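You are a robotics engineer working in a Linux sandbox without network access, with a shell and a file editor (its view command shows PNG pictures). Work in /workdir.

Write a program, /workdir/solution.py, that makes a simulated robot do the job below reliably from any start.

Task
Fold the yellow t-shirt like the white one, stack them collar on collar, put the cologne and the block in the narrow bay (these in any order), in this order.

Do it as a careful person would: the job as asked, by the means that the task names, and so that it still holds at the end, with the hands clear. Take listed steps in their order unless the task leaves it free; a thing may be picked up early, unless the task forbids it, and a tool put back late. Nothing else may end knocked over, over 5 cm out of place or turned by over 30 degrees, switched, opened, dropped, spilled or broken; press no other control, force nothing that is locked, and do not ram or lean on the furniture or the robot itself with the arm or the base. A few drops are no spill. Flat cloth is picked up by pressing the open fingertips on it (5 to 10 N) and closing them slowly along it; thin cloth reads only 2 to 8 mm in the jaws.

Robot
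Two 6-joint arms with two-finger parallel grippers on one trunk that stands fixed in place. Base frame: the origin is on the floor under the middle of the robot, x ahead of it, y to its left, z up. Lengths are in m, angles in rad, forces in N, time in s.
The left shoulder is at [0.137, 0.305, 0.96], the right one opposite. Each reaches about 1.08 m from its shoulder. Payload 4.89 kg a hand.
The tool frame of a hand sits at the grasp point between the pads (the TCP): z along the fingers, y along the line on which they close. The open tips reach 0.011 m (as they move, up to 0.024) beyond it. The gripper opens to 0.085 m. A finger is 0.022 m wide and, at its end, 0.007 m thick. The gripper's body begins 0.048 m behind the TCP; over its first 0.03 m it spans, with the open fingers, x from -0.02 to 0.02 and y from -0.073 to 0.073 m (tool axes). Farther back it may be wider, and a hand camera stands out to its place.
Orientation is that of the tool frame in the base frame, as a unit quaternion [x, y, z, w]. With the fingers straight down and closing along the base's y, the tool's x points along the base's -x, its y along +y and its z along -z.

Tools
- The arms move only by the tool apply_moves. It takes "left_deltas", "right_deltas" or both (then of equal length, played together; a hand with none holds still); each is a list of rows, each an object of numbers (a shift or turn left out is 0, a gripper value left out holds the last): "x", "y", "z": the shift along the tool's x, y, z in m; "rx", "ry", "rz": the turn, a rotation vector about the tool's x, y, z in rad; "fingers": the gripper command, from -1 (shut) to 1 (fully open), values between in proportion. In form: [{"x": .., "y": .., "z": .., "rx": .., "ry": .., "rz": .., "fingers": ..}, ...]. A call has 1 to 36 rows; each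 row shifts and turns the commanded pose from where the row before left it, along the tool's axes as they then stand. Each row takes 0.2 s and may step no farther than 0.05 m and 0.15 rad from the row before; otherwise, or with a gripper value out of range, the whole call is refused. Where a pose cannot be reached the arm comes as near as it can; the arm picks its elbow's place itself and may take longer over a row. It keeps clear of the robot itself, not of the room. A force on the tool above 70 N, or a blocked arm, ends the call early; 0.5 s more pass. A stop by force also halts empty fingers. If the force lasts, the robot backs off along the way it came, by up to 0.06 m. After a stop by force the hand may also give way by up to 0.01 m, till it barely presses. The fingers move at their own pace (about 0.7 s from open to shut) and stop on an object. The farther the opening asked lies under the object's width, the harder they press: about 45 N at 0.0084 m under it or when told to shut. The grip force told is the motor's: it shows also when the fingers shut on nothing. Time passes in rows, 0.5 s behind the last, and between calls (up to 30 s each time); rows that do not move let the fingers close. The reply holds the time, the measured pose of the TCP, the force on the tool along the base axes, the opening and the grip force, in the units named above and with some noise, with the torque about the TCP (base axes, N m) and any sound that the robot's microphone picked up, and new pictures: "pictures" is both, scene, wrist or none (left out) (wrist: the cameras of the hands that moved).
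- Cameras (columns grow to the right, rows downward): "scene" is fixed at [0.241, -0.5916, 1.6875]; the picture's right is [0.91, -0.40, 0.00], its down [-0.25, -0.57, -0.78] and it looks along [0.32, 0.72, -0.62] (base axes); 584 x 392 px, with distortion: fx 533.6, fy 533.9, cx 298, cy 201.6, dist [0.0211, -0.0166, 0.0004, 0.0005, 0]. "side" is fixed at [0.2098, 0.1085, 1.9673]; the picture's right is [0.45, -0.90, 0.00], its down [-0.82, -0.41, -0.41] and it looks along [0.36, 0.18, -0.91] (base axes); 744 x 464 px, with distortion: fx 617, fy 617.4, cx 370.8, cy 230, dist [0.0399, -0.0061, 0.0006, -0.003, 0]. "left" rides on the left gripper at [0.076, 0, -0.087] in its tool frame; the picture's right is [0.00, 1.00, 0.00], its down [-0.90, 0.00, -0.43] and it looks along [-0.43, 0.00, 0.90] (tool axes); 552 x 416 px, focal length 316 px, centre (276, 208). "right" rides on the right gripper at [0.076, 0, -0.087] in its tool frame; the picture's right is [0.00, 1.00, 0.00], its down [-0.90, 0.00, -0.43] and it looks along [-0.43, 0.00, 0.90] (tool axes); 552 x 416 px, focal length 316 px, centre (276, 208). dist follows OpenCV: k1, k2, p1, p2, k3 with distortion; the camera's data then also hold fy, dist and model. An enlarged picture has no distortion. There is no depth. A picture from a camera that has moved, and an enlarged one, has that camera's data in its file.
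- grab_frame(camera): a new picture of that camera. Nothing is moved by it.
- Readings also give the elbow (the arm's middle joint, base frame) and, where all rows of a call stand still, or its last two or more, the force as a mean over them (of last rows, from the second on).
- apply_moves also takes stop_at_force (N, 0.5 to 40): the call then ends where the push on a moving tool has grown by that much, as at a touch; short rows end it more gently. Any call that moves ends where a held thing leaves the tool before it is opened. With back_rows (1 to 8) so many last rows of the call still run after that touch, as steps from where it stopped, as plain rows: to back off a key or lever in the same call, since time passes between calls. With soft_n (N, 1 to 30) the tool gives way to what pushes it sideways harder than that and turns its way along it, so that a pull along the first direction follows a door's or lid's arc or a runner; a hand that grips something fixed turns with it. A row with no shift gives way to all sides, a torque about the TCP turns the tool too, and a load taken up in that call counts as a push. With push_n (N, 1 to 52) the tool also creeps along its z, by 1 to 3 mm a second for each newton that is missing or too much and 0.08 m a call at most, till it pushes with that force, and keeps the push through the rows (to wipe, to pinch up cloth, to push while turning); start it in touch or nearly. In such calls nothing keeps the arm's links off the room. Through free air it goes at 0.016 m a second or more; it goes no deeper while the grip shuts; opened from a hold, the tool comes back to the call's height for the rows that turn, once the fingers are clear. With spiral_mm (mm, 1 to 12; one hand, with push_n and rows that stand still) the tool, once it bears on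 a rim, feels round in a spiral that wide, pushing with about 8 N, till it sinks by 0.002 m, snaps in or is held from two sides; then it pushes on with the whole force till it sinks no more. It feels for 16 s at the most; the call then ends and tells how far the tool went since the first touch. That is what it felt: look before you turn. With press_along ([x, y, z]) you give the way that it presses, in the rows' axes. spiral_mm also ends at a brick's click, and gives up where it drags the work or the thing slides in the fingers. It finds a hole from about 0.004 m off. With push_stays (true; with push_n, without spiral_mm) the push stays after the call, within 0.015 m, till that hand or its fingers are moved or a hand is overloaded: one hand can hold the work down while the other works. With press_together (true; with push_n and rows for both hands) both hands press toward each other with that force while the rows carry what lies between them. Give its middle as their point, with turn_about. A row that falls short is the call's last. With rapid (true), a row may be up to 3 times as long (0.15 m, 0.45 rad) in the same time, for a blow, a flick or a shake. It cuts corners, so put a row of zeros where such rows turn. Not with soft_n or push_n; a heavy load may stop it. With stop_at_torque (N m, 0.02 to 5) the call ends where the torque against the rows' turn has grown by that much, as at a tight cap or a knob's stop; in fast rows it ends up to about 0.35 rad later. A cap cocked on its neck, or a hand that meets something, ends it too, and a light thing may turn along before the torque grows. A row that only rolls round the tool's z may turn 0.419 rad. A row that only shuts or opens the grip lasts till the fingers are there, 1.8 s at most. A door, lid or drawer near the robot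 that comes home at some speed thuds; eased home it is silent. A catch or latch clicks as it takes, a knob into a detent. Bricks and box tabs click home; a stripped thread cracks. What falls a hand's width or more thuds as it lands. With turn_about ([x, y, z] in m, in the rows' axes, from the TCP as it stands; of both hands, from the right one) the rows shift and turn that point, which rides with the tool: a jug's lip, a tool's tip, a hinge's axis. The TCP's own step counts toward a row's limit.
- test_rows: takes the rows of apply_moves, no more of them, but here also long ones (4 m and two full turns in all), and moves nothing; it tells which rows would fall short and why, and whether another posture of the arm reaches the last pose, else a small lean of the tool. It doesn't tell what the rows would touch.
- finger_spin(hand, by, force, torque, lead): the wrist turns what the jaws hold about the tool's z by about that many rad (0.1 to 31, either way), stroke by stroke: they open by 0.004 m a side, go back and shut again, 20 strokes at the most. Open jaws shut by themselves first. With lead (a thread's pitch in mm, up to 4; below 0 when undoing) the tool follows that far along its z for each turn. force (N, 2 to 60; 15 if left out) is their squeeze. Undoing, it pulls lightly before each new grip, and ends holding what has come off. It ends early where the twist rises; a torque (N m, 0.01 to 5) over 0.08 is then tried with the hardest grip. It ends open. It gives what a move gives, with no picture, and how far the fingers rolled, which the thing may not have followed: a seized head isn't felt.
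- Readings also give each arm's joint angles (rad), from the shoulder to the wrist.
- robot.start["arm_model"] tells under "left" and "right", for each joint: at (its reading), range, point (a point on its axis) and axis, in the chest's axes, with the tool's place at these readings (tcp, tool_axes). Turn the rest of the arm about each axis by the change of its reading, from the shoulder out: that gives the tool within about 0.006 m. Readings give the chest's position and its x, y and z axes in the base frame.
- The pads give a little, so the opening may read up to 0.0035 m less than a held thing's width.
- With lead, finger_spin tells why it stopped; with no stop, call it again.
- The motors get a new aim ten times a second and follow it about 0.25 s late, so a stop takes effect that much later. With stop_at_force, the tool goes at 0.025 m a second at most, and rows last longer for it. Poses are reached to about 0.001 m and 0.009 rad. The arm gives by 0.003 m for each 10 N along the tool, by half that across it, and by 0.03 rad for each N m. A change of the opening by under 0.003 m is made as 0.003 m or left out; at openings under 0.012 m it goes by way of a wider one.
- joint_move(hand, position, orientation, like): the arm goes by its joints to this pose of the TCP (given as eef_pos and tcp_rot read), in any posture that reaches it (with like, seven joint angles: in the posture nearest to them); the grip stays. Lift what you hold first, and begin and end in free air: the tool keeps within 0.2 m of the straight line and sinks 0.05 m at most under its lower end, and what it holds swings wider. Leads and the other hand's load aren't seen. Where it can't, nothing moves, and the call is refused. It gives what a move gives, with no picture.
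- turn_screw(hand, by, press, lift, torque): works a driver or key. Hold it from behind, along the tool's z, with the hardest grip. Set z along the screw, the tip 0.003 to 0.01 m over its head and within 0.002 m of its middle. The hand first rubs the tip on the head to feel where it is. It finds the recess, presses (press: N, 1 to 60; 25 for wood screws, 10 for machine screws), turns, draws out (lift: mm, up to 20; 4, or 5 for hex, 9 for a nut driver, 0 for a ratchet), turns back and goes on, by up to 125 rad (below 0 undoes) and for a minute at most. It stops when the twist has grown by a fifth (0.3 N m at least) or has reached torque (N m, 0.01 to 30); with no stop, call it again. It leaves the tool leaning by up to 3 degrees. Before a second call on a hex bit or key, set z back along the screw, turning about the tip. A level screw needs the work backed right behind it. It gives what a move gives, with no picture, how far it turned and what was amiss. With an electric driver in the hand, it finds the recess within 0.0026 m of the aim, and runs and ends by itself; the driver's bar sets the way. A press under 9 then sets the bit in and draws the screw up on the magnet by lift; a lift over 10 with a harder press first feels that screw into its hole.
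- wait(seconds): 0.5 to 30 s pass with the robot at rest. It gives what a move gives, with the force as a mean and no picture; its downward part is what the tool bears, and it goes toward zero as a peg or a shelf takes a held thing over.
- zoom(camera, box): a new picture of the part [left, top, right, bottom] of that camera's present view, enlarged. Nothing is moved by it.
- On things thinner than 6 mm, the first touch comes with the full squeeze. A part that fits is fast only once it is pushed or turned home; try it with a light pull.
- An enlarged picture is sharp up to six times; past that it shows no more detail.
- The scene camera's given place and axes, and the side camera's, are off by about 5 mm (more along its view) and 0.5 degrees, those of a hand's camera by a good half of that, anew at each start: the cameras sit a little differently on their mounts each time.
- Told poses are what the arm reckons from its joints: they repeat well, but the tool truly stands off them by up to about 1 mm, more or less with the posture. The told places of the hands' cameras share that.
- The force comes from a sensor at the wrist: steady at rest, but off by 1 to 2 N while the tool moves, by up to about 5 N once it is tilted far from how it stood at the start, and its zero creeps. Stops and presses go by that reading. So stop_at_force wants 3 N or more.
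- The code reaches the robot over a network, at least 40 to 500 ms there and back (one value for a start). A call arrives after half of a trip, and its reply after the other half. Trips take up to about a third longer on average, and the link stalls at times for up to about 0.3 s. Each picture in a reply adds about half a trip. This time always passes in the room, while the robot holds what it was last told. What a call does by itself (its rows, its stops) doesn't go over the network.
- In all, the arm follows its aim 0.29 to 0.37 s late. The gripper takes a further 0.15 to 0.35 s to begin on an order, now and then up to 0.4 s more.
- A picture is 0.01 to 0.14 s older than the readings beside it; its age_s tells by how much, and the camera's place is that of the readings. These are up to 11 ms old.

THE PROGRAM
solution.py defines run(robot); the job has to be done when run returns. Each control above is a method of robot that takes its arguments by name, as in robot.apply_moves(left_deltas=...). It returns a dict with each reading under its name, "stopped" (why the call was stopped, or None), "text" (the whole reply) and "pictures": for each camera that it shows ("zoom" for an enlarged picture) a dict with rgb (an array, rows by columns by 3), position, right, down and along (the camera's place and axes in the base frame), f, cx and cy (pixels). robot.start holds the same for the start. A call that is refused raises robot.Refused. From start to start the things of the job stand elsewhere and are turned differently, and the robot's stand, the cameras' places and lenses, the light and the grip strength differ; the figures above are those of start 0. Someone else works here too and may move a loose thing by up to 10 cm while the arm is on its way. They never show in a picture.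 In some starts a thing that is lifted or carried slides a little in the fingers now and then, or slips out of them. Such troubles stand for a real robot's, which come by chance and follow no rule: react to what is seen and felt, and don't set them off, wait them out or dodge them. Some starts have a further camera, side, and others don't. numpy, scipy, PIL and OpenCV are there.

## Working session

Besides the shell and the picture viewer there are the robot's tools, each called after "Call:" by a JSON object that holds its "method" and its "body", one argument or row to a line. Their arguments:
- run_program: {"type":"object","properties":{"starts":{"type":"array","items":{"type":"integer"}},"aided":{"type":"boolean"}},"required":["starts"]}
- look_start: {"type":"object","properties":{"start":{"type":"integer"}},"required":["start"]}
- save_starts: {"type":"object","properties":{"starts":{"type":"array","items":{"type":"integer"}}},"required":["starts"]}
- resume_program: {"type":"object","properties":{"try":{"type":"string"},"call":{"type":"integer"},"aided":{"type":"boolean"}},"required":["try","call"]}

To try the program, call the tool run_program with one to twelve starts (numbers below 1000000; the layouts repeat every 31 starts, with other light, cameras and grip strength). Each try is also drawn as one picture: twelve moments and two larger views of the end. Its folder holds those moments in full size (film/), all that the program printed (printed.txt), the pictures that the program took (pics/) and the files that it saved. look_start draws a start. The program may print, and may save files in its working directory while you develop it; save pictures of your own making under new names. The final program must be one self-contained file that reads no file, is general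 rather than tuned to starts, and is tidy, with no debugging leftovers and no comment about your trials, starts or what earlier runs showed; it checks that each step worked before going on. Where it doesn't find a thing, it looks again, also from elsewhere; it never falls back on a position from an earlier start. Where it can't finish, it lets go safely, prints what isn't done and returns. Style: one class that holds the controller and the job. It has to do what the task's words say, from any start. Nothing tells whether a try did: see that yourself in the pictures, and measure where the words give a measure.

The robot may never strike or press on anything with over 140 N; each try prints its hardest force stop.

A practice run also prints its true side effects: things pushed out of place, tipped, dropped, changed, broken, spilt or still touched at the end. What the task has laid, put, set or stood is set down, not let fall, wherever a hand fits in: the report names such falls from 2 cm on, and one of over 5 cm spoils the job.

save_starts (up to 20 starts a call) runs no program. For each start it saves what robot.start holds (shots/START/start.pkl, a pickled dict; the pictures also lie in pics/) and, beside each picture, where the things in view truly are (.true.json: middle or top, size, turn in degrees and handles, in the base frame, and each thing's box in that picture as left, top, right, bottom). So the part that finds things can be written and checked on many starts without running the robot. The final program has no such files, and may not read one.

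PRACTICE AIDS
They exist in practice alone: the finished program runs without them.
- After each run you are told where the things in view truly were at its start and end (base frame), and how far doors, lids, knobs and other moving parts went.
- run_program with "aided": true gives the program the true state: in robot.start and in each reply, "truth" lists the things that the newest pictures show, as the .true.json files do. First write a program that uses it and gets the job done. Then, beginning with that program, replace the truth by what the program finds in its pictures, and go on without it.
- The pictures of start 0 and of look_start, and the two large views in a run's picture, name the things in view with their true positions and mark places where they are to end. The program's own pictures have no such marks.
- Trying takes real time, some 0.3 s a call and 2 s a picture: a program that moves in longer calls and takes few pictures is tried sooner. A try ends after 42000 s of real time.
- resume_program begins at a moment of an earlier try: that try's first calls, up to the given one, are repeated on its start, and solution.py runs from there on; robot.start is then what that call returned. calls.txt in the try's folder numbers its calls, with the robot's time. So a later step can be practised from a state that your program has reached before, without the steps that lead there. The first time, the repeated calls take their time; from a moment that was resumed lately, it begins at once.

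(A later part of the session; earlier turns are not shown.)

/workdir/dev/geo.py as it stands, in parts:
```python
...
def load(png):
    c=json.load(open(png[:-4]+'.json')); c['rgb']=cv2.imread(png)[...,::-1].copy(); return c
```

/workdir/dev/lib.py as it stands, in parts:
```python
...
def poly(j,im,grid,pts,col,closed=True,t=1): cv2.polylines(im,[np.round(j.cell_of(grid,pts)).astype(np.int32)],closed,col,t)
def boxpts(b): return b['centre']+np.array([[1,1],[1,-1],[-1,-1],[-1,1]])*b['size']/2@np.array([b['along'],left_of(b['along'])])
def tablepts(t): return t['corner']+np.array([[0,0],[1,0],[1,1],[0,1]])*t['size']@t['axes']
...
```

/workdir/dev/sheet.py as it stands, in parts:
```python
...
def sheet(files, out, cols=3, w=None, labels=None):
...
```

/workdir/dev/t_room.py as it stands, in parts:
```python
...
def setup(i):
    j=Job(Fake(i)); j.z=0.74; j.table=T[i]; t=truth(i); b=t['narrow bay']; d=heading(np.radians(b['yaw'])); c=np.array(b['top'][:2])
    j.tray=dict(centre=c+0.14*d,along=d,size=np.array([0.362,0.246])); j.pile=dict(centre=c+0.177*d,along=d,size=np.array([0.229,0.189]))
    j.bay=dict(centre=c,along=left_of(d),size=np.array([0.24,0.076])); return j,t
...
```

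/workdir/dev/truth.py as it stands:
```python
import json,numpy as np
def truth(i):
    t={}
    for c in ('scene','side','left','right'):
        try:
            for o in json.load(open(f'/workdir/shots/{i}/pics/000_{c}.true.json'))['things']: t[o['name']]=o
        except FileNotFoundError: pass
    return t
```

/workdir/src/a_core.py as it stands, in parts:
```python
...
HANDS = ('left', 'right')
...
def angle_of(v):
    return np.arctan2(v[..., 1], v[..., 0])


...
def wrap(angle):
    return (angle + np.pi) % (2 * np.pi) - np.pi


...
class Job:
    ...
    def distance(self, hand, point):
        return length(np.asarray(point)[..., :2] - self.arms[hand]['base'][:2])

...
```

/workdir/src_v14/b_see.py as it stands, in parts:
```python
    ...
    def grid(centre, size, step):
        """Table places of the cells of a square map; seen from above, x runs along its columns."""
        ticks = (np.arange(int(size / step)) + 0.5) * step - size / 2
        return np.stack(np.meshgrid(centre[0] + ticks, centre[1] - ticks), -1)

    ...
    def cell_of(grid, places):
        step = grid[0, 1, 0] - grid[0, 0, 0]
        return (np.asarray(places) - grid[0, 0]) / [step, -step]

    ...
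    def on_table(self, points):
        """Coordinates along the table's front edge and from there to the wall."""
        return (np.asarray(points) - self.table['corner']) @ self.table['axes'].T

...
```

```bash
cd /workdir; cat dev/kinsim.py dev/lib.py dev/t_room.py dev/strip.py dev/rows.py; ls start0/pics; cat runs/015_start15/printed.txt | tail -30; cat runs/015_start15/log.txt
```

```text
# kinematic stand-in: no cloth; the shirt's frame follows from the hands
from t_room import *
import os; VERB=os.environ.get('V')
class KR:
    class Refused(Exception): pass
    def __init__(s,j): s.j=j
    def apply_moves(s,**a):
        j=s.j; st=dict(j.state); st['stopped']=None; st['text']=''
        n=len(next(v for k,v in a.items() if k.endswith('_deltas')))
        for i in range(n):
            for h in HANDS:
                if h+'_deltas' not in a: continue
                r=a[h+'_deltas'][i]; R=Rotation.from_quat(st[h+'_tcp_rot'])
                st[h+'_eef_pos']=np.array(st[h+'_eef_pos'])+R.apply([r.get(k,0) for k in 'xyz'])
                st[h+'_tcp_rot']=(R*Rotation.from_rotvec([r.get(k,0) for k in('rx','ry','rz')])).as_quat()
                if 'fingers' in r: st[h+'_grip_width']=max((r['fingers']+1)/2*OPEN,0.004)
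            j.state=st; P={h:j.now(h) for h in HANDS}
            for h in HANDS:
                ang,left,ch=j.joints(h,P[h]); L=j.arms[h]['limits']
                j.worst['reach']=min(j.worst.get('reach',1),left); j.worst['lim']=min(j.worst.get('lim',1),(ang-L[:,0]).min(),(L[:,1]-ang).min())
                j.worst['wall']=min(j.worst.get('wall',1),j.table['size'][1]-j.on_table(ch[:,:2])[:,1].max()); j.worst['cam']=min(j.worst.get('cam',1),ch[7,2]-j.z)
                j.worst['lean']=max(j.worst.get('lean',0),length(P[h][4:6])); j.worst['clr']=min(j.worst.get('clr',1),j.clearance(P[h]) if j.now(h)[2]<j.z+0.1 and j.outside(j.tray,P[h][:2])>0 else 1)
            if VERB: print('   ',' '.join('%s %s'%(h[0],np.r_[P[h][:2],P[h][2]-j.z,P[h][3:6]].round(2)) for h in HANDS),'gap %.3f cam %.3f %.3f'%(j.arm_gap(P),*(j.joints(h,P[h])[2][7,2]-j.z for h in HANDS)),j.log[-1:]) if j.arm_gap(P)<-0.005 or min(j.joints(h,P[h])[2][7,2]-j.z for h in HANDS)<0.035 else 0
            j.worst['gap']=min(j.worst.get('gap',1),j.arm_gap(P)); st['clock']+=0.2
        return st
class KJ(Job):
    def note(s,t): s.log.append(t)
    def touch_down(s,hands,depth,force=5):
        s.move({h:[s.shifted(s.now(h),[0,0,-0.008])] for h in hands}); return True
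    def move(s,paths,**k):
        if k.get('stop_at_force')==3.5:
            d=s.now('left')[:2]-s.now('right')[:2]; e=(s.want+0.012-length(d))/2*unit(d)
            paths={'left':[s.shifted(s.now('left'),e)],'right':[s.shifted(s.now('right'),-e)]}
        return Job.move(s,paths,**k)
    def pinch(s,poses,*a):
        s.pinched=poses; return Job.pinch(s,poses,*a)
    def plan_lay(s,hold,*a,**k):
        s.plan=Job.plan_lay(s,hold,*a,**k); s.want=hold['span']; return s.plan
    def drag(s,place,goal,*a): s.dragged=goal-place
    def synth(s,origin,a0,folded=()):
        A=np.array([a0,left_of(a0)]); P=np.concatenate([(FOLDED if 1 in folded else PATTERN),(FOLDED if -1 in folded else PATTERN)[::-1]*[1,-1]])@A+origin
        g=s.grid(P.mean(0),0.9,MAP_STEP); m=np.zeros(g.shape[:2],np.uint8); cv2.fillPoly(m,[np.round(s.cell_of(g,P)).astype(np.int32)],1)
        v=s.describe(g,np.zeros(g.shape[:2]+(3,),np.float32),m>0); s.shirt_at=g[m>0].mean(0); s.shirt_outline=v['outline'][::4]
        w=s.worst; s.worst={}; h=s.nearer_hand(s.shirt_at); s.travel({k:s.view_pose(k,s.shirt_at,0.52) if k==h else s.home(k) for k in HANDS},0.1)
        s.drawn.append(P); return v,dict(origin=origin,axes=A)
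    def mid(s): return (s.plan['left'][1]+s.plan['right'][1])/2
def make(i):
    j,t=setup(i); j.__class__=KJ; j.robot=KR(j); j.worst={}; j.log=[]; j.drawn=[]; j.dragged=None; j.travel({h:j.home(h) for h in HANDS}); return j,t
def kind(j):
    a=np.degrees(angle_of(j.table['axes'][0])); return 'A' if j.nearer_hand(j.table['corner']+j.table['size']/2@j.table['axes'])=='left' else ('C' if abs(abs(a)-90)<20 else 'B')
def rep(j,name,axis=None):
    w=j.worst; bad=''.join(' %s=%.3f'%(k,w[k]) for k,l in(('reach',-0.001),('lim',0.03),('wall',0.06),('cam',0.035),('gap',-0.005),('clr',0.0)) if k in w and w[k]<l)
    sk='' if axis is None else ' skew '+'/'.join('%.0f'%np.degrees(np.arcsin(min(1,abs(heading(p[3])@axis)))) for p in j.pinched.values())
    j.worst={}; return '%s%s%s'%(name,sk,bad)
def chain(i,hem):
    j,t=make(i); K=kind(j); out=[]
    for side in ((-1,) if K=='A' else (1,-1)):
        p=j.plan_lay(SHOULDER_HOLD,side); out.append('S2%+d %.0f'%(side,1000*p['slack'])); v,F=j.synth(j.mid()-0.38*p['along'],p['along'])
        if hem is not None:
            ok=j.hang_by_hem(v,F,hem); out.append(rep(j,'H %s'%('%.0f'%(1000*j.plan['slack']) if ok else 'DRAG')))
            if not ok: continue
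            v,F=j.synth(j.mid()+0.015*j.plan['along'],-j.plan['along'])
        sd=j.fold_first_side(v,F)
        if sd is None: out.append('S3 DRAG %s'%j.dragged); continue
        out.append(rep(j,'S3 %.0f'%(1000*j.plan['slack']),F['axes'][1]))
        a1=sd*j.plan['along']; a0=-left_of(a1); v,F=j.synth(j.mid()-(CREASE-PLEAT)*j.plan['along']-0.21*a0,a0,(sd,))
        if not j.fold_second_side(v,F,-sd): out.append('S4 DRAG %s'%j.dragged); continue
        out.append(rep(j,'S4',a1)); v,F=j.synth(F['origin'],a0,(1,-1))
        if not j.stack(v,F): out.append('S5 DRAG %s'%j.dragged); continue
        out.append(rep(j,'S5 '+list(j.pinched)[0][0],a0))
    print(i,K,' | '.join(out),flush=True)
    g=j.grid([0.75,0.1],1.6,0.004); im=np.full(g.shape[:2]+(3,),30,np.uint8)
    im[(j.distance('left',g)<1.05)&(j.distance('right',g)<1.05)&(j.table_margin(g)>0)]=(70,70,70)
    poly(j,im,g,tablepts(j.table),(200,200,200)); poly(j,im,g,boxpts(j.tray),(200,200,0))
    for P,c in zip(j.drawn[::-1],[(255,255,255),(0,255,0),(0,255,255),(255,0,255)]): poly(j,im,g,P,c)
    return im[:,50:350]
if __name__=='__main__':
    hem={'n':None,'f':True,'s':False}[sys.argv[1]]; I=list(map(int,sys.argv[2:]))
    sheet([chain(i,hem) for i in I],'/workdir/view/a.png',5,labels=[str(i) for i in I])
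import glob,pickle,sys,time,json
sys.path.insert(0,'/workdir/dev')
from sheet import sheet
from truth import truth
exec(''.join(open(f).read() for f in sorted(glob.glob('/workdir/src/[a-y]_*.py'))))
np.set_printoptions(precision=3,suppress=True,linewidth=220)
class Fake:
    def __init__(s,i): s.start=pickle.load(open(f'/workdir/shots/{i}/start.pkl','rb'))
def bgr(a): return np.clip(a,0,255).astype(np.uint8)[...,::-1].copy()
def poly(j,im,grid,pts,col,closed=True,t=1): cv2.polylines(im,[np.round(j.cell_of(grid,pts)).astype(np.int32)],closed,col,t)
def boxpts(b): return b['centre']+np.array([[1,1],[1,-1],[-1,-1],[-1,1]])*b['size']/2@np.array([b['along'],left_of(b['along'])])
def tablepts(t): return t['corner']+np.array([[0,0],[1,0],[1,1],[0,1]])*t['size']@t['axes']
def loadpic(f):
    d=json.load(open(f[:-4]+'.json')); p={k:(np.array(v) if isinstance(v,list) else v) for k,v in d.items()}
    p['rgb']=cv2.imread(f)[...,::-1].copy(); h,w=p['rgb'].shape[:2]; fr=np.ones((h,w),bool)
    if f.endswith(('left.png','right.png')): fr[255:,:175]=False; fr[255:,385:]=False
    p['free']=fr; return p
def loadsee(f):
    d=pickle.load(open(f,'rb')); n=d['rgb'].shape[0]; grid=Job.grid(d['centre'],n*MAP_STEP+1e-6,MAP_STEP); mask=np.unpackbits(d['mask'])[:n*n].reshape(n,n)>0
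    o=max(cv2.findContours(mask.astype(np.uint8),cv2.RETR_EXTERNAL,cv2.CHAIN_APPROX_NONE)[0],key=len)
    v=dict(grid=grid,rgb=d['rgb'].astype(np.float32),mask=mask,outline=Job.place_of(grid,o[:,0]),area=mask.sum()*1e-6)
    import re; j=Job(Fake(int(re.search(r'start(\d+)',f).group(1))%31))
    for k in('table','tray','pile','things','z'): setattr(j,k,d[k])
    v=j.describe(grid,v['rgb'],mask); j.shirt_at=grid[mask].mean(0); j.shirt_outline=v['outline'][::8]
    return j,v,d
def cropsee(j,v,im,size=0.6,out=None):
    c=j.cell_of(v['grid'],(v['outline'].min(0)+v['outline'].max(0))/2); n=int(size*1000); r=cv2.getRectSubPix(im,(n,n),(float(c[0]),float(c[1])))
    return cv2.resize(r,(out,out),interpolation=cv2.INTER_AREA) if out else r
from lib import *
T=pickle.load(open('/workdir/dev/tables.pkl','rb'))
def setup(i):
    j=Job(Fake(i)); j.z=0.74; j.table=T[i]; t=truth(i); b=t['narrow bay']; d=heading(np.radians(b['yaw'])); c=np.array(b['top'][:2])
    j.tray=dict(centre=c+0.14*d,along=d,size=np.array([0.362,0.246])); j.pile=dict(centre=c+0.177*d,along=d,size=np.array([0.229,0.189]))
    j.bay=dict(centre=c,along=left_of(d),size=np.array([0.24,0.076])); return j,t
if __name__=='__main__':
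  ims=[]
  for i in range(31):
    j,t=setup(i)
    uv=np.stack(np.meshgrid(np.arange(0.2,1.2,0.015),np.arange(-0.1,0.62,0.015)),-1).reshape(-1,2); M=j.table['corner']+uv@j.table['axes']
    g=j.grid([0.8,0],1.8,0.007); im=np.zeros(g.shape[:2]+(3,),np.uint8); poly(j,im,g,tablepts(j.table),(200,200,200)); poly(j,im,g,boxpts(j.tray),(200,200,0))
    out=[]
    for name,sep,trav,foot,col in(('hem',0.27,0.33,[(0.01,.15),(-.22,.15),(-.23,.2),(-.32,.24),(-.38,.07)],(0,255,255)),('slv',0.42,0.28,[(0.01,.23),(-.08,.2),(-.33,.15)],(0,100,255))):
        F=np.array(foot+[(a,-b) for a,b in foot[::-1]]); Fd=np.concatenate([np.linspace(a,b,4) for a,b in zip(F,np.roll(F,-1,0))])
        res=[]
        for th in np.radians(np.arange(-180,180,10)):
            d=heading(th); A=np.array([d,left_of(d)]); P=M[:,None]+Fd@A
            room=np.minimum(j.table_margin(P).min(1),j.outside(j.tray,P).min(1)-0.01)
            for s in(1,-1):
                r=np.max([j.distance(h,M+k*s*sep/2*A[1]-b*d) for h,k in(('left',1),('right',-1)) for b in(0,trav)],0)
                far=np.minimum(j.distance('left',P),j.distance('right',P)).max(1)
                sl=np.minimum(np.minimum(room,1.04-r),1.04-far); k=sl.argmax(); res.append((sl[k],s,th,M[k],A))
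        for s in(1,-1):
            b=max([r for r in res if r[1]==s],key=lambda r:r[0]); out.append('%s%+d %.3f@%4.0f'%(name,s,b[0],np.degrees(wrap(b[2]-angle_of(j.table['axes'][0])))))
            if s==1: poly(j,im,g,b[3]+F@b[4],col)
    print(i,' | '.join(out)); ims.append(im[:,30:220])
  sheet(ims,'/workdir/view/a.png',11)
from lib import *
import re
# usage: strip.py px cols size dir_or_files...
px,cols,size=int(sys.argv[1]),int(sys.argv[2]),float(sys.argv[3]); ims=[];labs=[]
for a in sys.argv[4:]:
    for f in sorted(glob.glob('/workdir/runs/'+a+('.pkl' if '/' in a else '/see*.pkl'))):
        j,v,d=loadsee(f); im=bgr(v['rgb']*190/np.median(v['rgb'][v['mask']][:,0])); y=d['truth']
        for pts,col in d.get('marks',[]): poly(j,im,v['grid'],np.array(pts),col,False,1)
        ims.append(cropsee(j,v,im,size,px)); labs.append(re.sub(r'.*runs/|start|see|.pkl','',f)+(' %.2f %.0f'%(y['lies_open'],1000*(y['top_z']-.74)) if y else ''))
sheet(ims,'/workdir/view/a.png',cols,labels=labs)
from lib import *
import re
# usage: rows.py run first px starts...
run,first,px=sys.argv[1],int(sys.argv[2]),int(sys.argv[3]); R=[]
for s in sys.argv[4:]:
    row=[]
    for f in sorted(glob.glob(f'/workdir/runs/{run}_start{s}/see*.pkl'))[first-1:]:
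        j,v,d=loadsee(f); im=bgr(v['rgb']*190/np.median(v['rgb'][v['mask']][:,0])); y=d['truth']
        for pts,col in d.get('marks',[]): poly(j,im,v['grid'],np.array(pts),col,False,2)
        im=cropsee(j,v,im,0.6,px); cv2.putText(im,'%s/%s %s'%(s,f[-6:-4],y['lies_open'] if y else ''),(3,14),0,.5,(255,0,0),1); row.append(im)
    R.append(row)
n=max(map(len,R)); cv2.imwrite('/workdir/view/a.png',np.hstack([np.vstack(r+[np.zeros((px,px,3),np.uint8)]*(n-len(r))) for r in R]))
000_left.json
000_left.png
000_right.json
000_right.png
000_scene.json
000_scene.png
000_side.json
000_side.png
   17|  17 the table is 0.741 m high
   24|  25   see01 area 0.0355 (0.24, 0.813) call 12
   24|  31 parking the block
   49|  51 parking the cologne
   73|  75   see02 area 0.0355 (0.24, 0.813) call 35
   73|  75 hanging the shirt by two corners
   91| 417   pinch l z3 t0.1 w4 F2 r z5 t0.0 w4 F4
  100| 627 the shirt hangs 0.39 m wide
  114| 767   see03 area 0.0930 (0.62, 0.77) call 49
  114| 767 score 0.33 up 1
  114| 767 hanging the shirt by its shoulders
  114| 767 pulling the shirt within reach of both hands
  124| 840   pinch r z2 t0.0 w3 F2
  134| 915   see04 area 0.0897 (0.6, 0.77) call 60
  134| 915 score 0.28 up 1
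  134| 915 hanging the shirt by its shoulders
  157|1119   pinch l z7 t0.4 w3 F2 r z3 t0.0 w4 F3
  163|1181 the shirt hangs 0.18 m wide
  177|1256   see05 area 0.1154 (0.77, 0.774) call 74
  177|1256 score 0.35 up 1
  177|1256 folding the first side
  194|1369   pinch l z3 t0.0 w4 F3 r z2 t0.0 w3 F3
  199|1423 the shirt hangs 0.40 m wide
  214|1508   see06 area 0.1094 (0.73, 0.762) call 88
  214|1508 score 0.71 side -1
  214|1508 folding the second side
  231|1652   pinch l z3 t0.0 w4 F2 r z2 t0.0 w4 F3
  246|1779   see07 area 0.0767 (0.52, 0.772) call 102
  246|1779 score 0.71 up 1
  246|1779 folding the shirt in two and laying it on the white one
  265|2018   pinch l z4 t0.1 w4 F3
  284|2363   see08 area 0.0415 (0.26, 0.817) call 118
```

View /workdir/start0/pics/000_side.png

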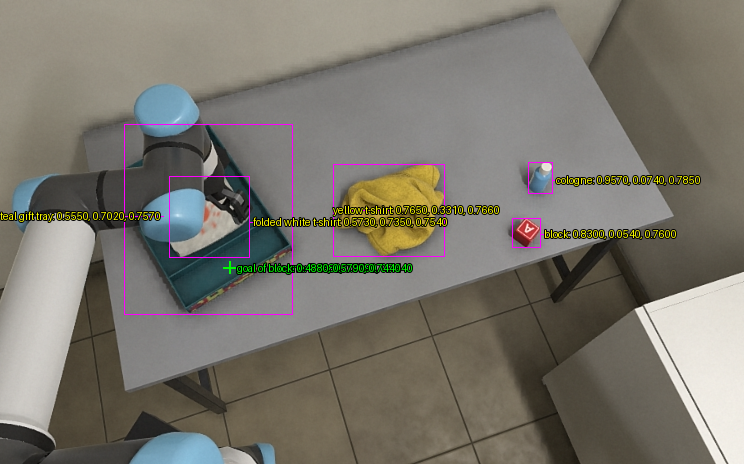

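```bash
cd /workdir/dev; cat > t_lay.py <<'E'
from t_room import *
ims=[];I=list(map(int,sys.argv[1:]))
for i in I:
    j,t=setup(i)
    g=j.grid([0.6,0.1],1.9,0.005); im=np.full(g.shape[:2]+(3,),30,np.uint8)
    for r,c in((1.05,60),(0.94,90)): im[(j.distance('left',g)<r)&(j.distance('right',g)<r)]=c
    poly(j,im,g,tablepts(j.table),(200,200,200)); poly(j,im,g,boxpts(j.tray),(200,200,0)); poly(j,im,g,boxpts(j.pile),(255,255,255))
    for h in HANDS: cv2.circle(im,tuple(int(v) for v in j.cell_of(g,j.arms[h]['base'][:2])),8,(0,0,255),-1)
    P=boxpts(j.pile)
    print(i,'ang %.0f'%np.degrees(angle_of(j.table['axes'][0])),'pile uv',j.on_table(j.pile['centre']),'yaw %.0f'%np.degrees(wrap(angle_of(j.pile['along'])-angle_of(j.table['axes'][1]))),'L',j.distance('left',P),'R',j.distance('right',P))
    ims.append(im[:,60:330])
sheet(ims[:12],'/workdir/view/a.png',6,labels=[str(i) for i in I])
E
python3 t_lay.py 0 1 3 5 2 9 11 12 4 6 15 16 7 8 10 13 14 17 18 20 22 25 27 19 21 23 24 26 28 29 30
```

```text
0 ang -45 pile uv [0.194 0.362] yaw 16 L [0.669 0.749 0.566 0.456] R [1.388 1.373 1.144 1.162]
1 ang -46 pile uv [0.244 0.225] yaw 2 L [0.58  0.61  0.399 0.351] R [1.323 1.254 1.038 1.121]
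3 ang -45 pile uv [0.173 0.279] yaw -6 L [0.63  0.631 0.406 0.404] R [1.371 1.278 1.077 1.185]
5 ang -45 pile uv [0.188 0.321] yaw 14 L [0.687 0.745 0.546 0.464] R [1.428 1.4   1.172 1.206]
2 ang -44 pile uv [0.23  0.336] yaw 18 L [0.603 0.791 0.809 0.626] R [0.841 0.911 0.716 0.624]
9 ang -45 pile uv [0.201 0.254] yaw 7 L [0.599 0.787 0.803 0.619] R [0.727 0.771 0.562 0.5  ]
11 ang -45 pile uv [0.258 0.26 ] yaw 10 L [0.649 0.833 0.815 0.626] R [0.878 0.928 0.718 0.653]
12 ang -45 pile uv [0.182 0.277] yaw 15 L [0.532 0.72  0.741 0.559] R [0.786 0.833 0.625 0.56 ]
4 ang -90 pile uv [0.177 0.251] yaw -4 L [0.911 0.968 0.762 0.689] R [1.056 0.952 0.76  0.887]
6 ang -90 pile uv [0.199 0.265] yaw -1 L [0.91  0.967 0.761 0.687] R [1.09  0.989 0.794 0.917]
15 ang -90 pile uv [0.232 0.372] yaw 6 L [1.044 1.111 0.909 0.826] R [1.223 1.15  0.935 1.023]
16 ang -90 pile uv [0.206 0.329] yaw 5 L [0.965 1.037 0.841 0.749] R [1.135 1.057 0.845 0.941]
7 ang -45 pile uv [0.203 0.243] yaw -2 L [0.638 0.659 0.441 0.409] R [1.368 1.29  1.079 1.17 ]
8 ang -45 pile uv [0.218 0.272] yaw 9 L [0.604 0.646 0.44  0.376] R [1.359 1.309 1.085 1.146]
10 ang -45 pile uv [0.278 0.327] yaw 15 L [0.683 0.762 0.579 0.47 ] R [1.395 1.379 1.15  1.169]
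13 ang -46 pile uv [0.277 0.239] yaw -2 L [0.649 0.701 0.499 0.424] R [1.319 1.254 1.036 1.113]
14 ang -46 pile uv [0.257 0.244] yaw 6 L [0.635 0.703 0.513 0.416] R [1.323 1.279 1.054 1.107]
17 ang -45 pile uv [0.239 0.369] yaw 14 L [0.733 0.796 0.598 0.512] R [1.462 1.439 1.21  1.238]
18 ang -45 pile uv [0.196 0.356] yaw 18 L [0.659 0.728 0.538 0.44 ] R [1.406 1.388 1.159 1.18 ]
20 ang -45 pile uv [0.281 0.369] yaw -14 L [0.73  0.723 0.495 0.506] R [1.427 1.324 1.131 1.25 ]
22 ang -45 pile uv [0.192 0.33 ] yaw 15 L [0.696 0.744 0.539 0.47 ] R [1.455 1.425 1.197 1.234]
25 ang -45 pile uv [0.221 0.3  ] yaw -14 L [0.663 0.664 0.439 0.437] R [1.358 1.255 1.062 1.182]
27 ang -45 pile uv [0.2   0.324] yaw 9 L [0.651 0.709 0.511 0.427] R [1.374 1.334 1.108 1.155]
19 ang -90 pile uv [0.234 0.34 ] yaw -13 L [1.079 1.11  0.89  0.851] R [1.149 1.039 0.853 0.984]
21 ang -90 pile uv [0.145 0.316] yaw -1 L [0.992 1.028 0.81  0.764] R [1.223 1.119 0.927 1.051]
23 ang -90 pile uv [0.181 0.262] yaw -6 L [0.974 1.021 0.809 0.749] R [1.109 1.004 0.812 0.939]
24 ang -90 pile uv [0.247 0.279] yaw 8 L [0.952 1.031 0.839 0.74 ] R [1.136 1.064 0.849 0.938]
26 ang -90 pile uv [0.262 0.363] yaw -7 L [1.037 1.085 0.873 0.812] R [1.133 1.034 0.837 0.956]
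28 ang -90 pile uv [0.19 0.34] yaw 11 L [0.996 1.072 0.877 0.783] R [1.213 1.148 0.93  1.01 ]
29 ang -90 pile uv [0.257 0.342] yaw 11 L [0.967 1.063 0.885 0.767] R [1.109 1.055 0.832 0.9  ]
30 ang -90 pile uv [0.244 0.275] yaw 0 L [1.005 1.086 0.895 0.795] R [1.058 0.986 0.771 0.861]
```

View /workdir/view/a.png

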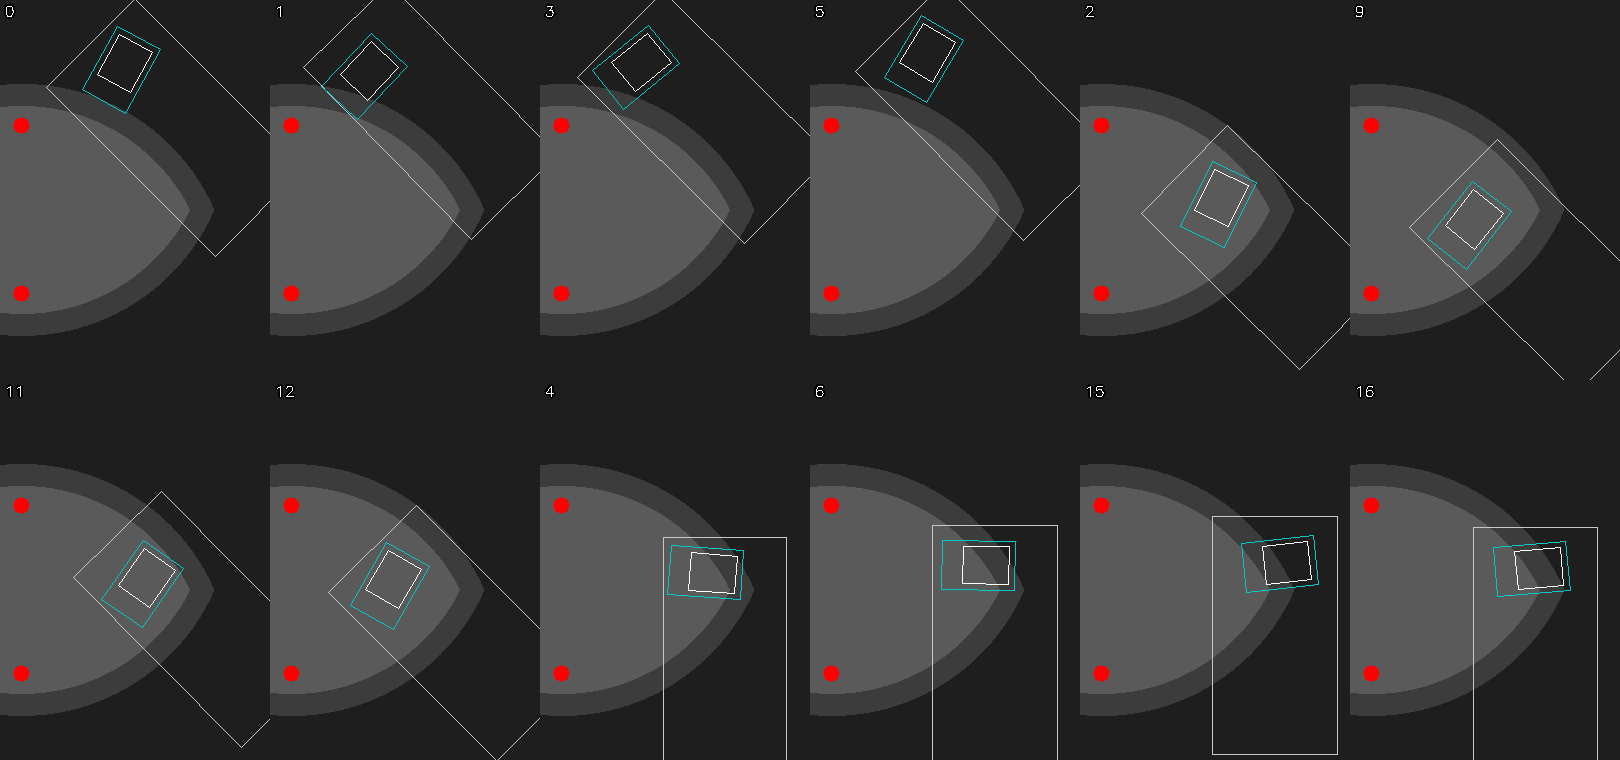

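```bash
cd /workdir/dev; python3 strip.py 380 4 0.55 015_start15/see07 015_start6/see07 015_start16/see06 015_start8/see06 015_start15/see06 015_start6/see06 015_start16/see05 015_start8/see05; grep see ../runs/015_start6/log.txt; grep see ../runs/015_start8/log.txt; grep see ../runs/015_start16/log.txt
```

```text
   29|  31   see01 area 0.0354 (0.24, 0.813) call 14
   77|  75   see02 area 0.0353 (0.24, 0.813) call 37
  120| 867   see03 area 0.0931 (0.61, 0.787) call 51
  170|1238   see04 area 0.1368 (0.91, 0.766) call 68
  213|1539   see05 area 0.1246 (0.82, 0.772) call 82
  253|1906   see06 area 0.1105 (0.74, 0.769) call 96
  286|2466   see07 area 0.0762 (0.51, 0.772) call 110
  320|3013   see08 area 0.0380 (0.24, 0.826) call 126
   26|  33   see01 area 0.0351 (0.24, 0.813) call 14
   79|  90   see02 area 0.0351 (0.24, 0.813) call 37
  116| 743   see03 area 0.1062 (0.71, 0.771) call 51
  149|1077   see04 area 0.1268 (0.84, 0.77) call 65
  192|1374   see05 area 0.1162 (0.77, 0.767) call 82
  232|1675   see06 area 0.0647 (0.43, 0.788) call 99
  262|2053   see07 area 0.0379 (0.22, 0.839) call 115
   25|  28   see01 area 0.0351 (0.24, 0.813) call 12
   76|  80   see02 area 0.0351 (0.24, 0.813) call 35
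  118| 766   see03 area 0.0907 (0.61, 0.774) call 49
  159|1117   see04 area 0.1225 (0.82, 0.773) call 63
  198|1393   see05 area 0.1066 (0.72, 0.766) call 77
  230|1675   see06 area 0.0750 (0.5, 0.775) call 91
  260|1910   see07 area 0.0349 (0.18, 0.874) call 103
```

View /workdir/view/a.png

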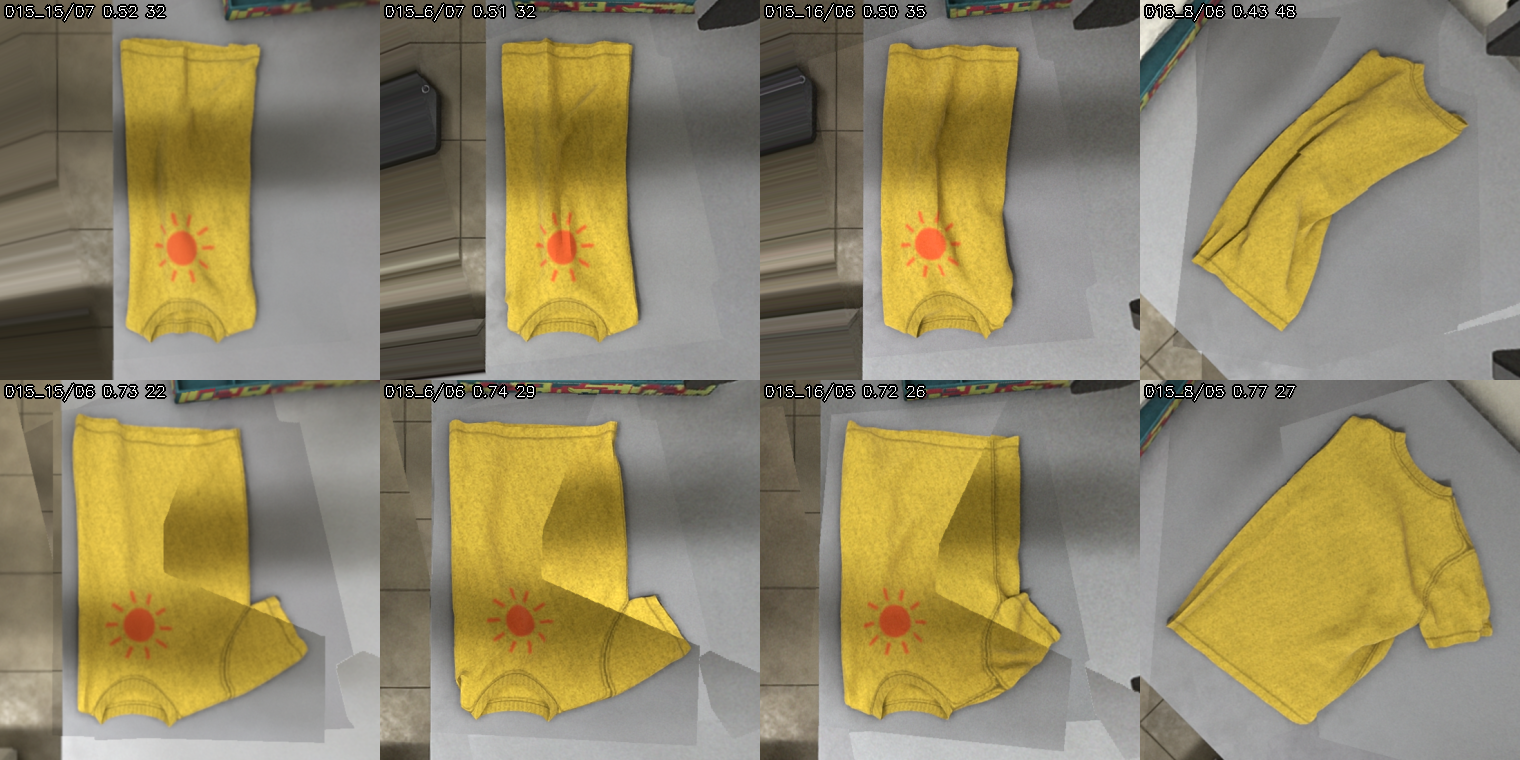

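```bash
cd /workdir/runs; grep -h -E "STOP|TEXT" 01[2-5]*/log.txt | cut -c12-170 | sort | uniq -c | sort -rn | head -20; grep -B3 -A3 -E "STOP" 015_start0/log.txt 015_start3/log.txt | cut -c1-200 | head -50; python3 - <<'E'
import pickle
s=pickle.load(open('/workdir/shots/0/start.pkl','rb')); print(s['arm_model']['left']['range']); print(s.keys())
E
cat ../shots/0/pics/000_scene.true.json | head -c 1800
```

```text
      2 STOP stopped in row 2 (left hand): the held thing left the tool; the commanded pose is now the measured one
      1 TEXT 1.61 times; it has an f, cx and cy of its own
      1 STOP stopped in row 9 (left hand): the held thing left the tool; the commanded pose is now the measured one
      1 STOP stopped in row 5 (right hand): the force on the tool passed its limit at 80 N (the readings are from after the
      1 STOP stopped in row 4 (right hand): the force on the tool passed its limit at 90 N (the readings are from after the
      1 STOP stopped in row 3 (left hand): the held thing left the tool; the commanded pose is now the measured one
015_start0/log.txt-  211|1444   see05 area 0.1238 (0.83, 0.772) call 79
015_start0/log.txt-  211|1444 score 0.38 up 1
015_start0/log.txt-  211|1444 folding the first side
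015_start0/log.txt:  221|1551 STOP stopped in row 2 (left hand): the held thing left the tool; the commanded pose is now the measured one
015_start0/log.txt-  228|1551   pinch l z4 t0.0 w34 F0 r z7 t0.5 w10 F4
015_start0/log.txt-  235|1567 the shirt hangs 0.44 m wide
015_start0/log.txt-  255|1581   see06 area 0.1230 (0.82, 0.772) call 93
--
015_start3/log.txt-  223|1444 score 0.31 up 1
015_start3/log.txt-  223|1444 folding the first side
015_start3/log.txt-  242|1599   pinch l z4 t0.0 w4 F3 r z5 t0.3 w4 F3
015_start3/log.txt:  247|1691 STOP stopped in row 2 (left hand): the held thing left the tool; the commanded pose is now the measured one
015_start3/log.txt-  250|1691 the shirt hangs 0.42 m wide
015_start3/log.txt-  267|1793   see06 area 0.0418 (0.3, 0.806) call 93
015_start3/log.txt-  267|1794 score 0.16 up 1
[[-2.96706, 2.96706], [-1.65806, 1.95477], [0.0, 0.0], [0.03491, 2.86234], [-1.15192, 4.76475], [-2.96706, 2.96706], [-3.05433, 3.05433]]
dict_keys(['stopped', 'text', 'clock', 'left_eef_pos', 'left_tcp_rot', 'left_force', 'left_wrist_torque', 'left_grip_width', 'left_finger_force', 'left_joint angles', 'left_elbow', 'right_eef_pos', 'right_tcp_rot', 'right_force', 'right_wrist_torque', 'right_grip_width', 'right_finger_force', 'right_joint angles', 'right_elbow', 'chest position', 'chest axes', 'pictures', 'arm_model'])
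{"time_s": 0.0, "things": [{"name": "yellow t-shirt", "centre": [0.765, 0.331, 0.766], "corners": [[0.65, 0.309, 0.745], [0.748, 0.232, 0.771], [0.896, 0.299, 0.747], [0.742, 0.444, 0.748]], "top_z": 0.813, "own_corners": [[0.784, 0.334, 0.741], [0.726, 0.368, 0.741], [0.69, 0.389, 0.745], [0.858, 0.299, 0.741]], "lies_open": 0.24, "neck": [0.709, 0.432, 0.741], "box": [290, 201, 390, 258]}, {"name": "cologne", "centre": [0.957, 0.074, 0.785], "size": [0.036, 0.036, 0.09], "yaw": 121.0, "tilt": 0, "foot_top_z": [0.74, 0.83], "box": [452, 247, 472, 282]}, {"name": "narrow bay", "top": [0.488, 0.579, 0.744], "size": [0.076, 0.24], "yaw": 61.0}, {"name": "block", "centre": [0.83, 0.054, 0.76], "size": [0.04, 0.04, 0.04], "yaw": 76.0, "tilt": 0, "foot_top_z": [0.74, 0.78], "box": [409, 280, 433, 306]}, {"name": "teal gift tray", "centre": [0.555, 0.702, 0.757], "size": [0.246, 0.362, 0.034], "yaw": -29.0, "tilt": 0, "foot_top_z": [0.74, 0.774], "box": [164, 136, 270, 219]}, {"name": "folded white t-shirt", "centre": [0.573, 0.735, 0.754], "size": [0.189, 0.229, 0.021], "yaw": -29.0, "tilt": 0, "foot_top_z": [0.744, 0.765], "box": [189, 148, 257, 191]}, {"name": "toy car", "centre": [0.615, -0.629, 0.831], "size": [0.125, 0.062, 0.062], "yaw": -126.0, "tilt": 0, "foot_top_z": [0.8, 0.862]}, {"name": "box lid", "centre": [0.459, -0.785, 0.897], "size": [0.139, 0.139, 0.052], "yaw": -135.0, "tilt": 0, "foot_top_z": [0.871, 0.923]}, {"name": "ball of jute twine", "centre": [0.771, -0.474, 0.837], "size": [0.077, 0.077, 0.074], "yaw": -117.0, "tilt": 0, "foot_top_z": [0.8, 0.874]}, {"name": "gift box", "centre": [0.459, -0.785, 0.848], "size": [0.131, 0.131, 0.097], "yaw": -135.0, "tilt": 0, "foot_top_z": [0.8, 0.897]}]}
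```

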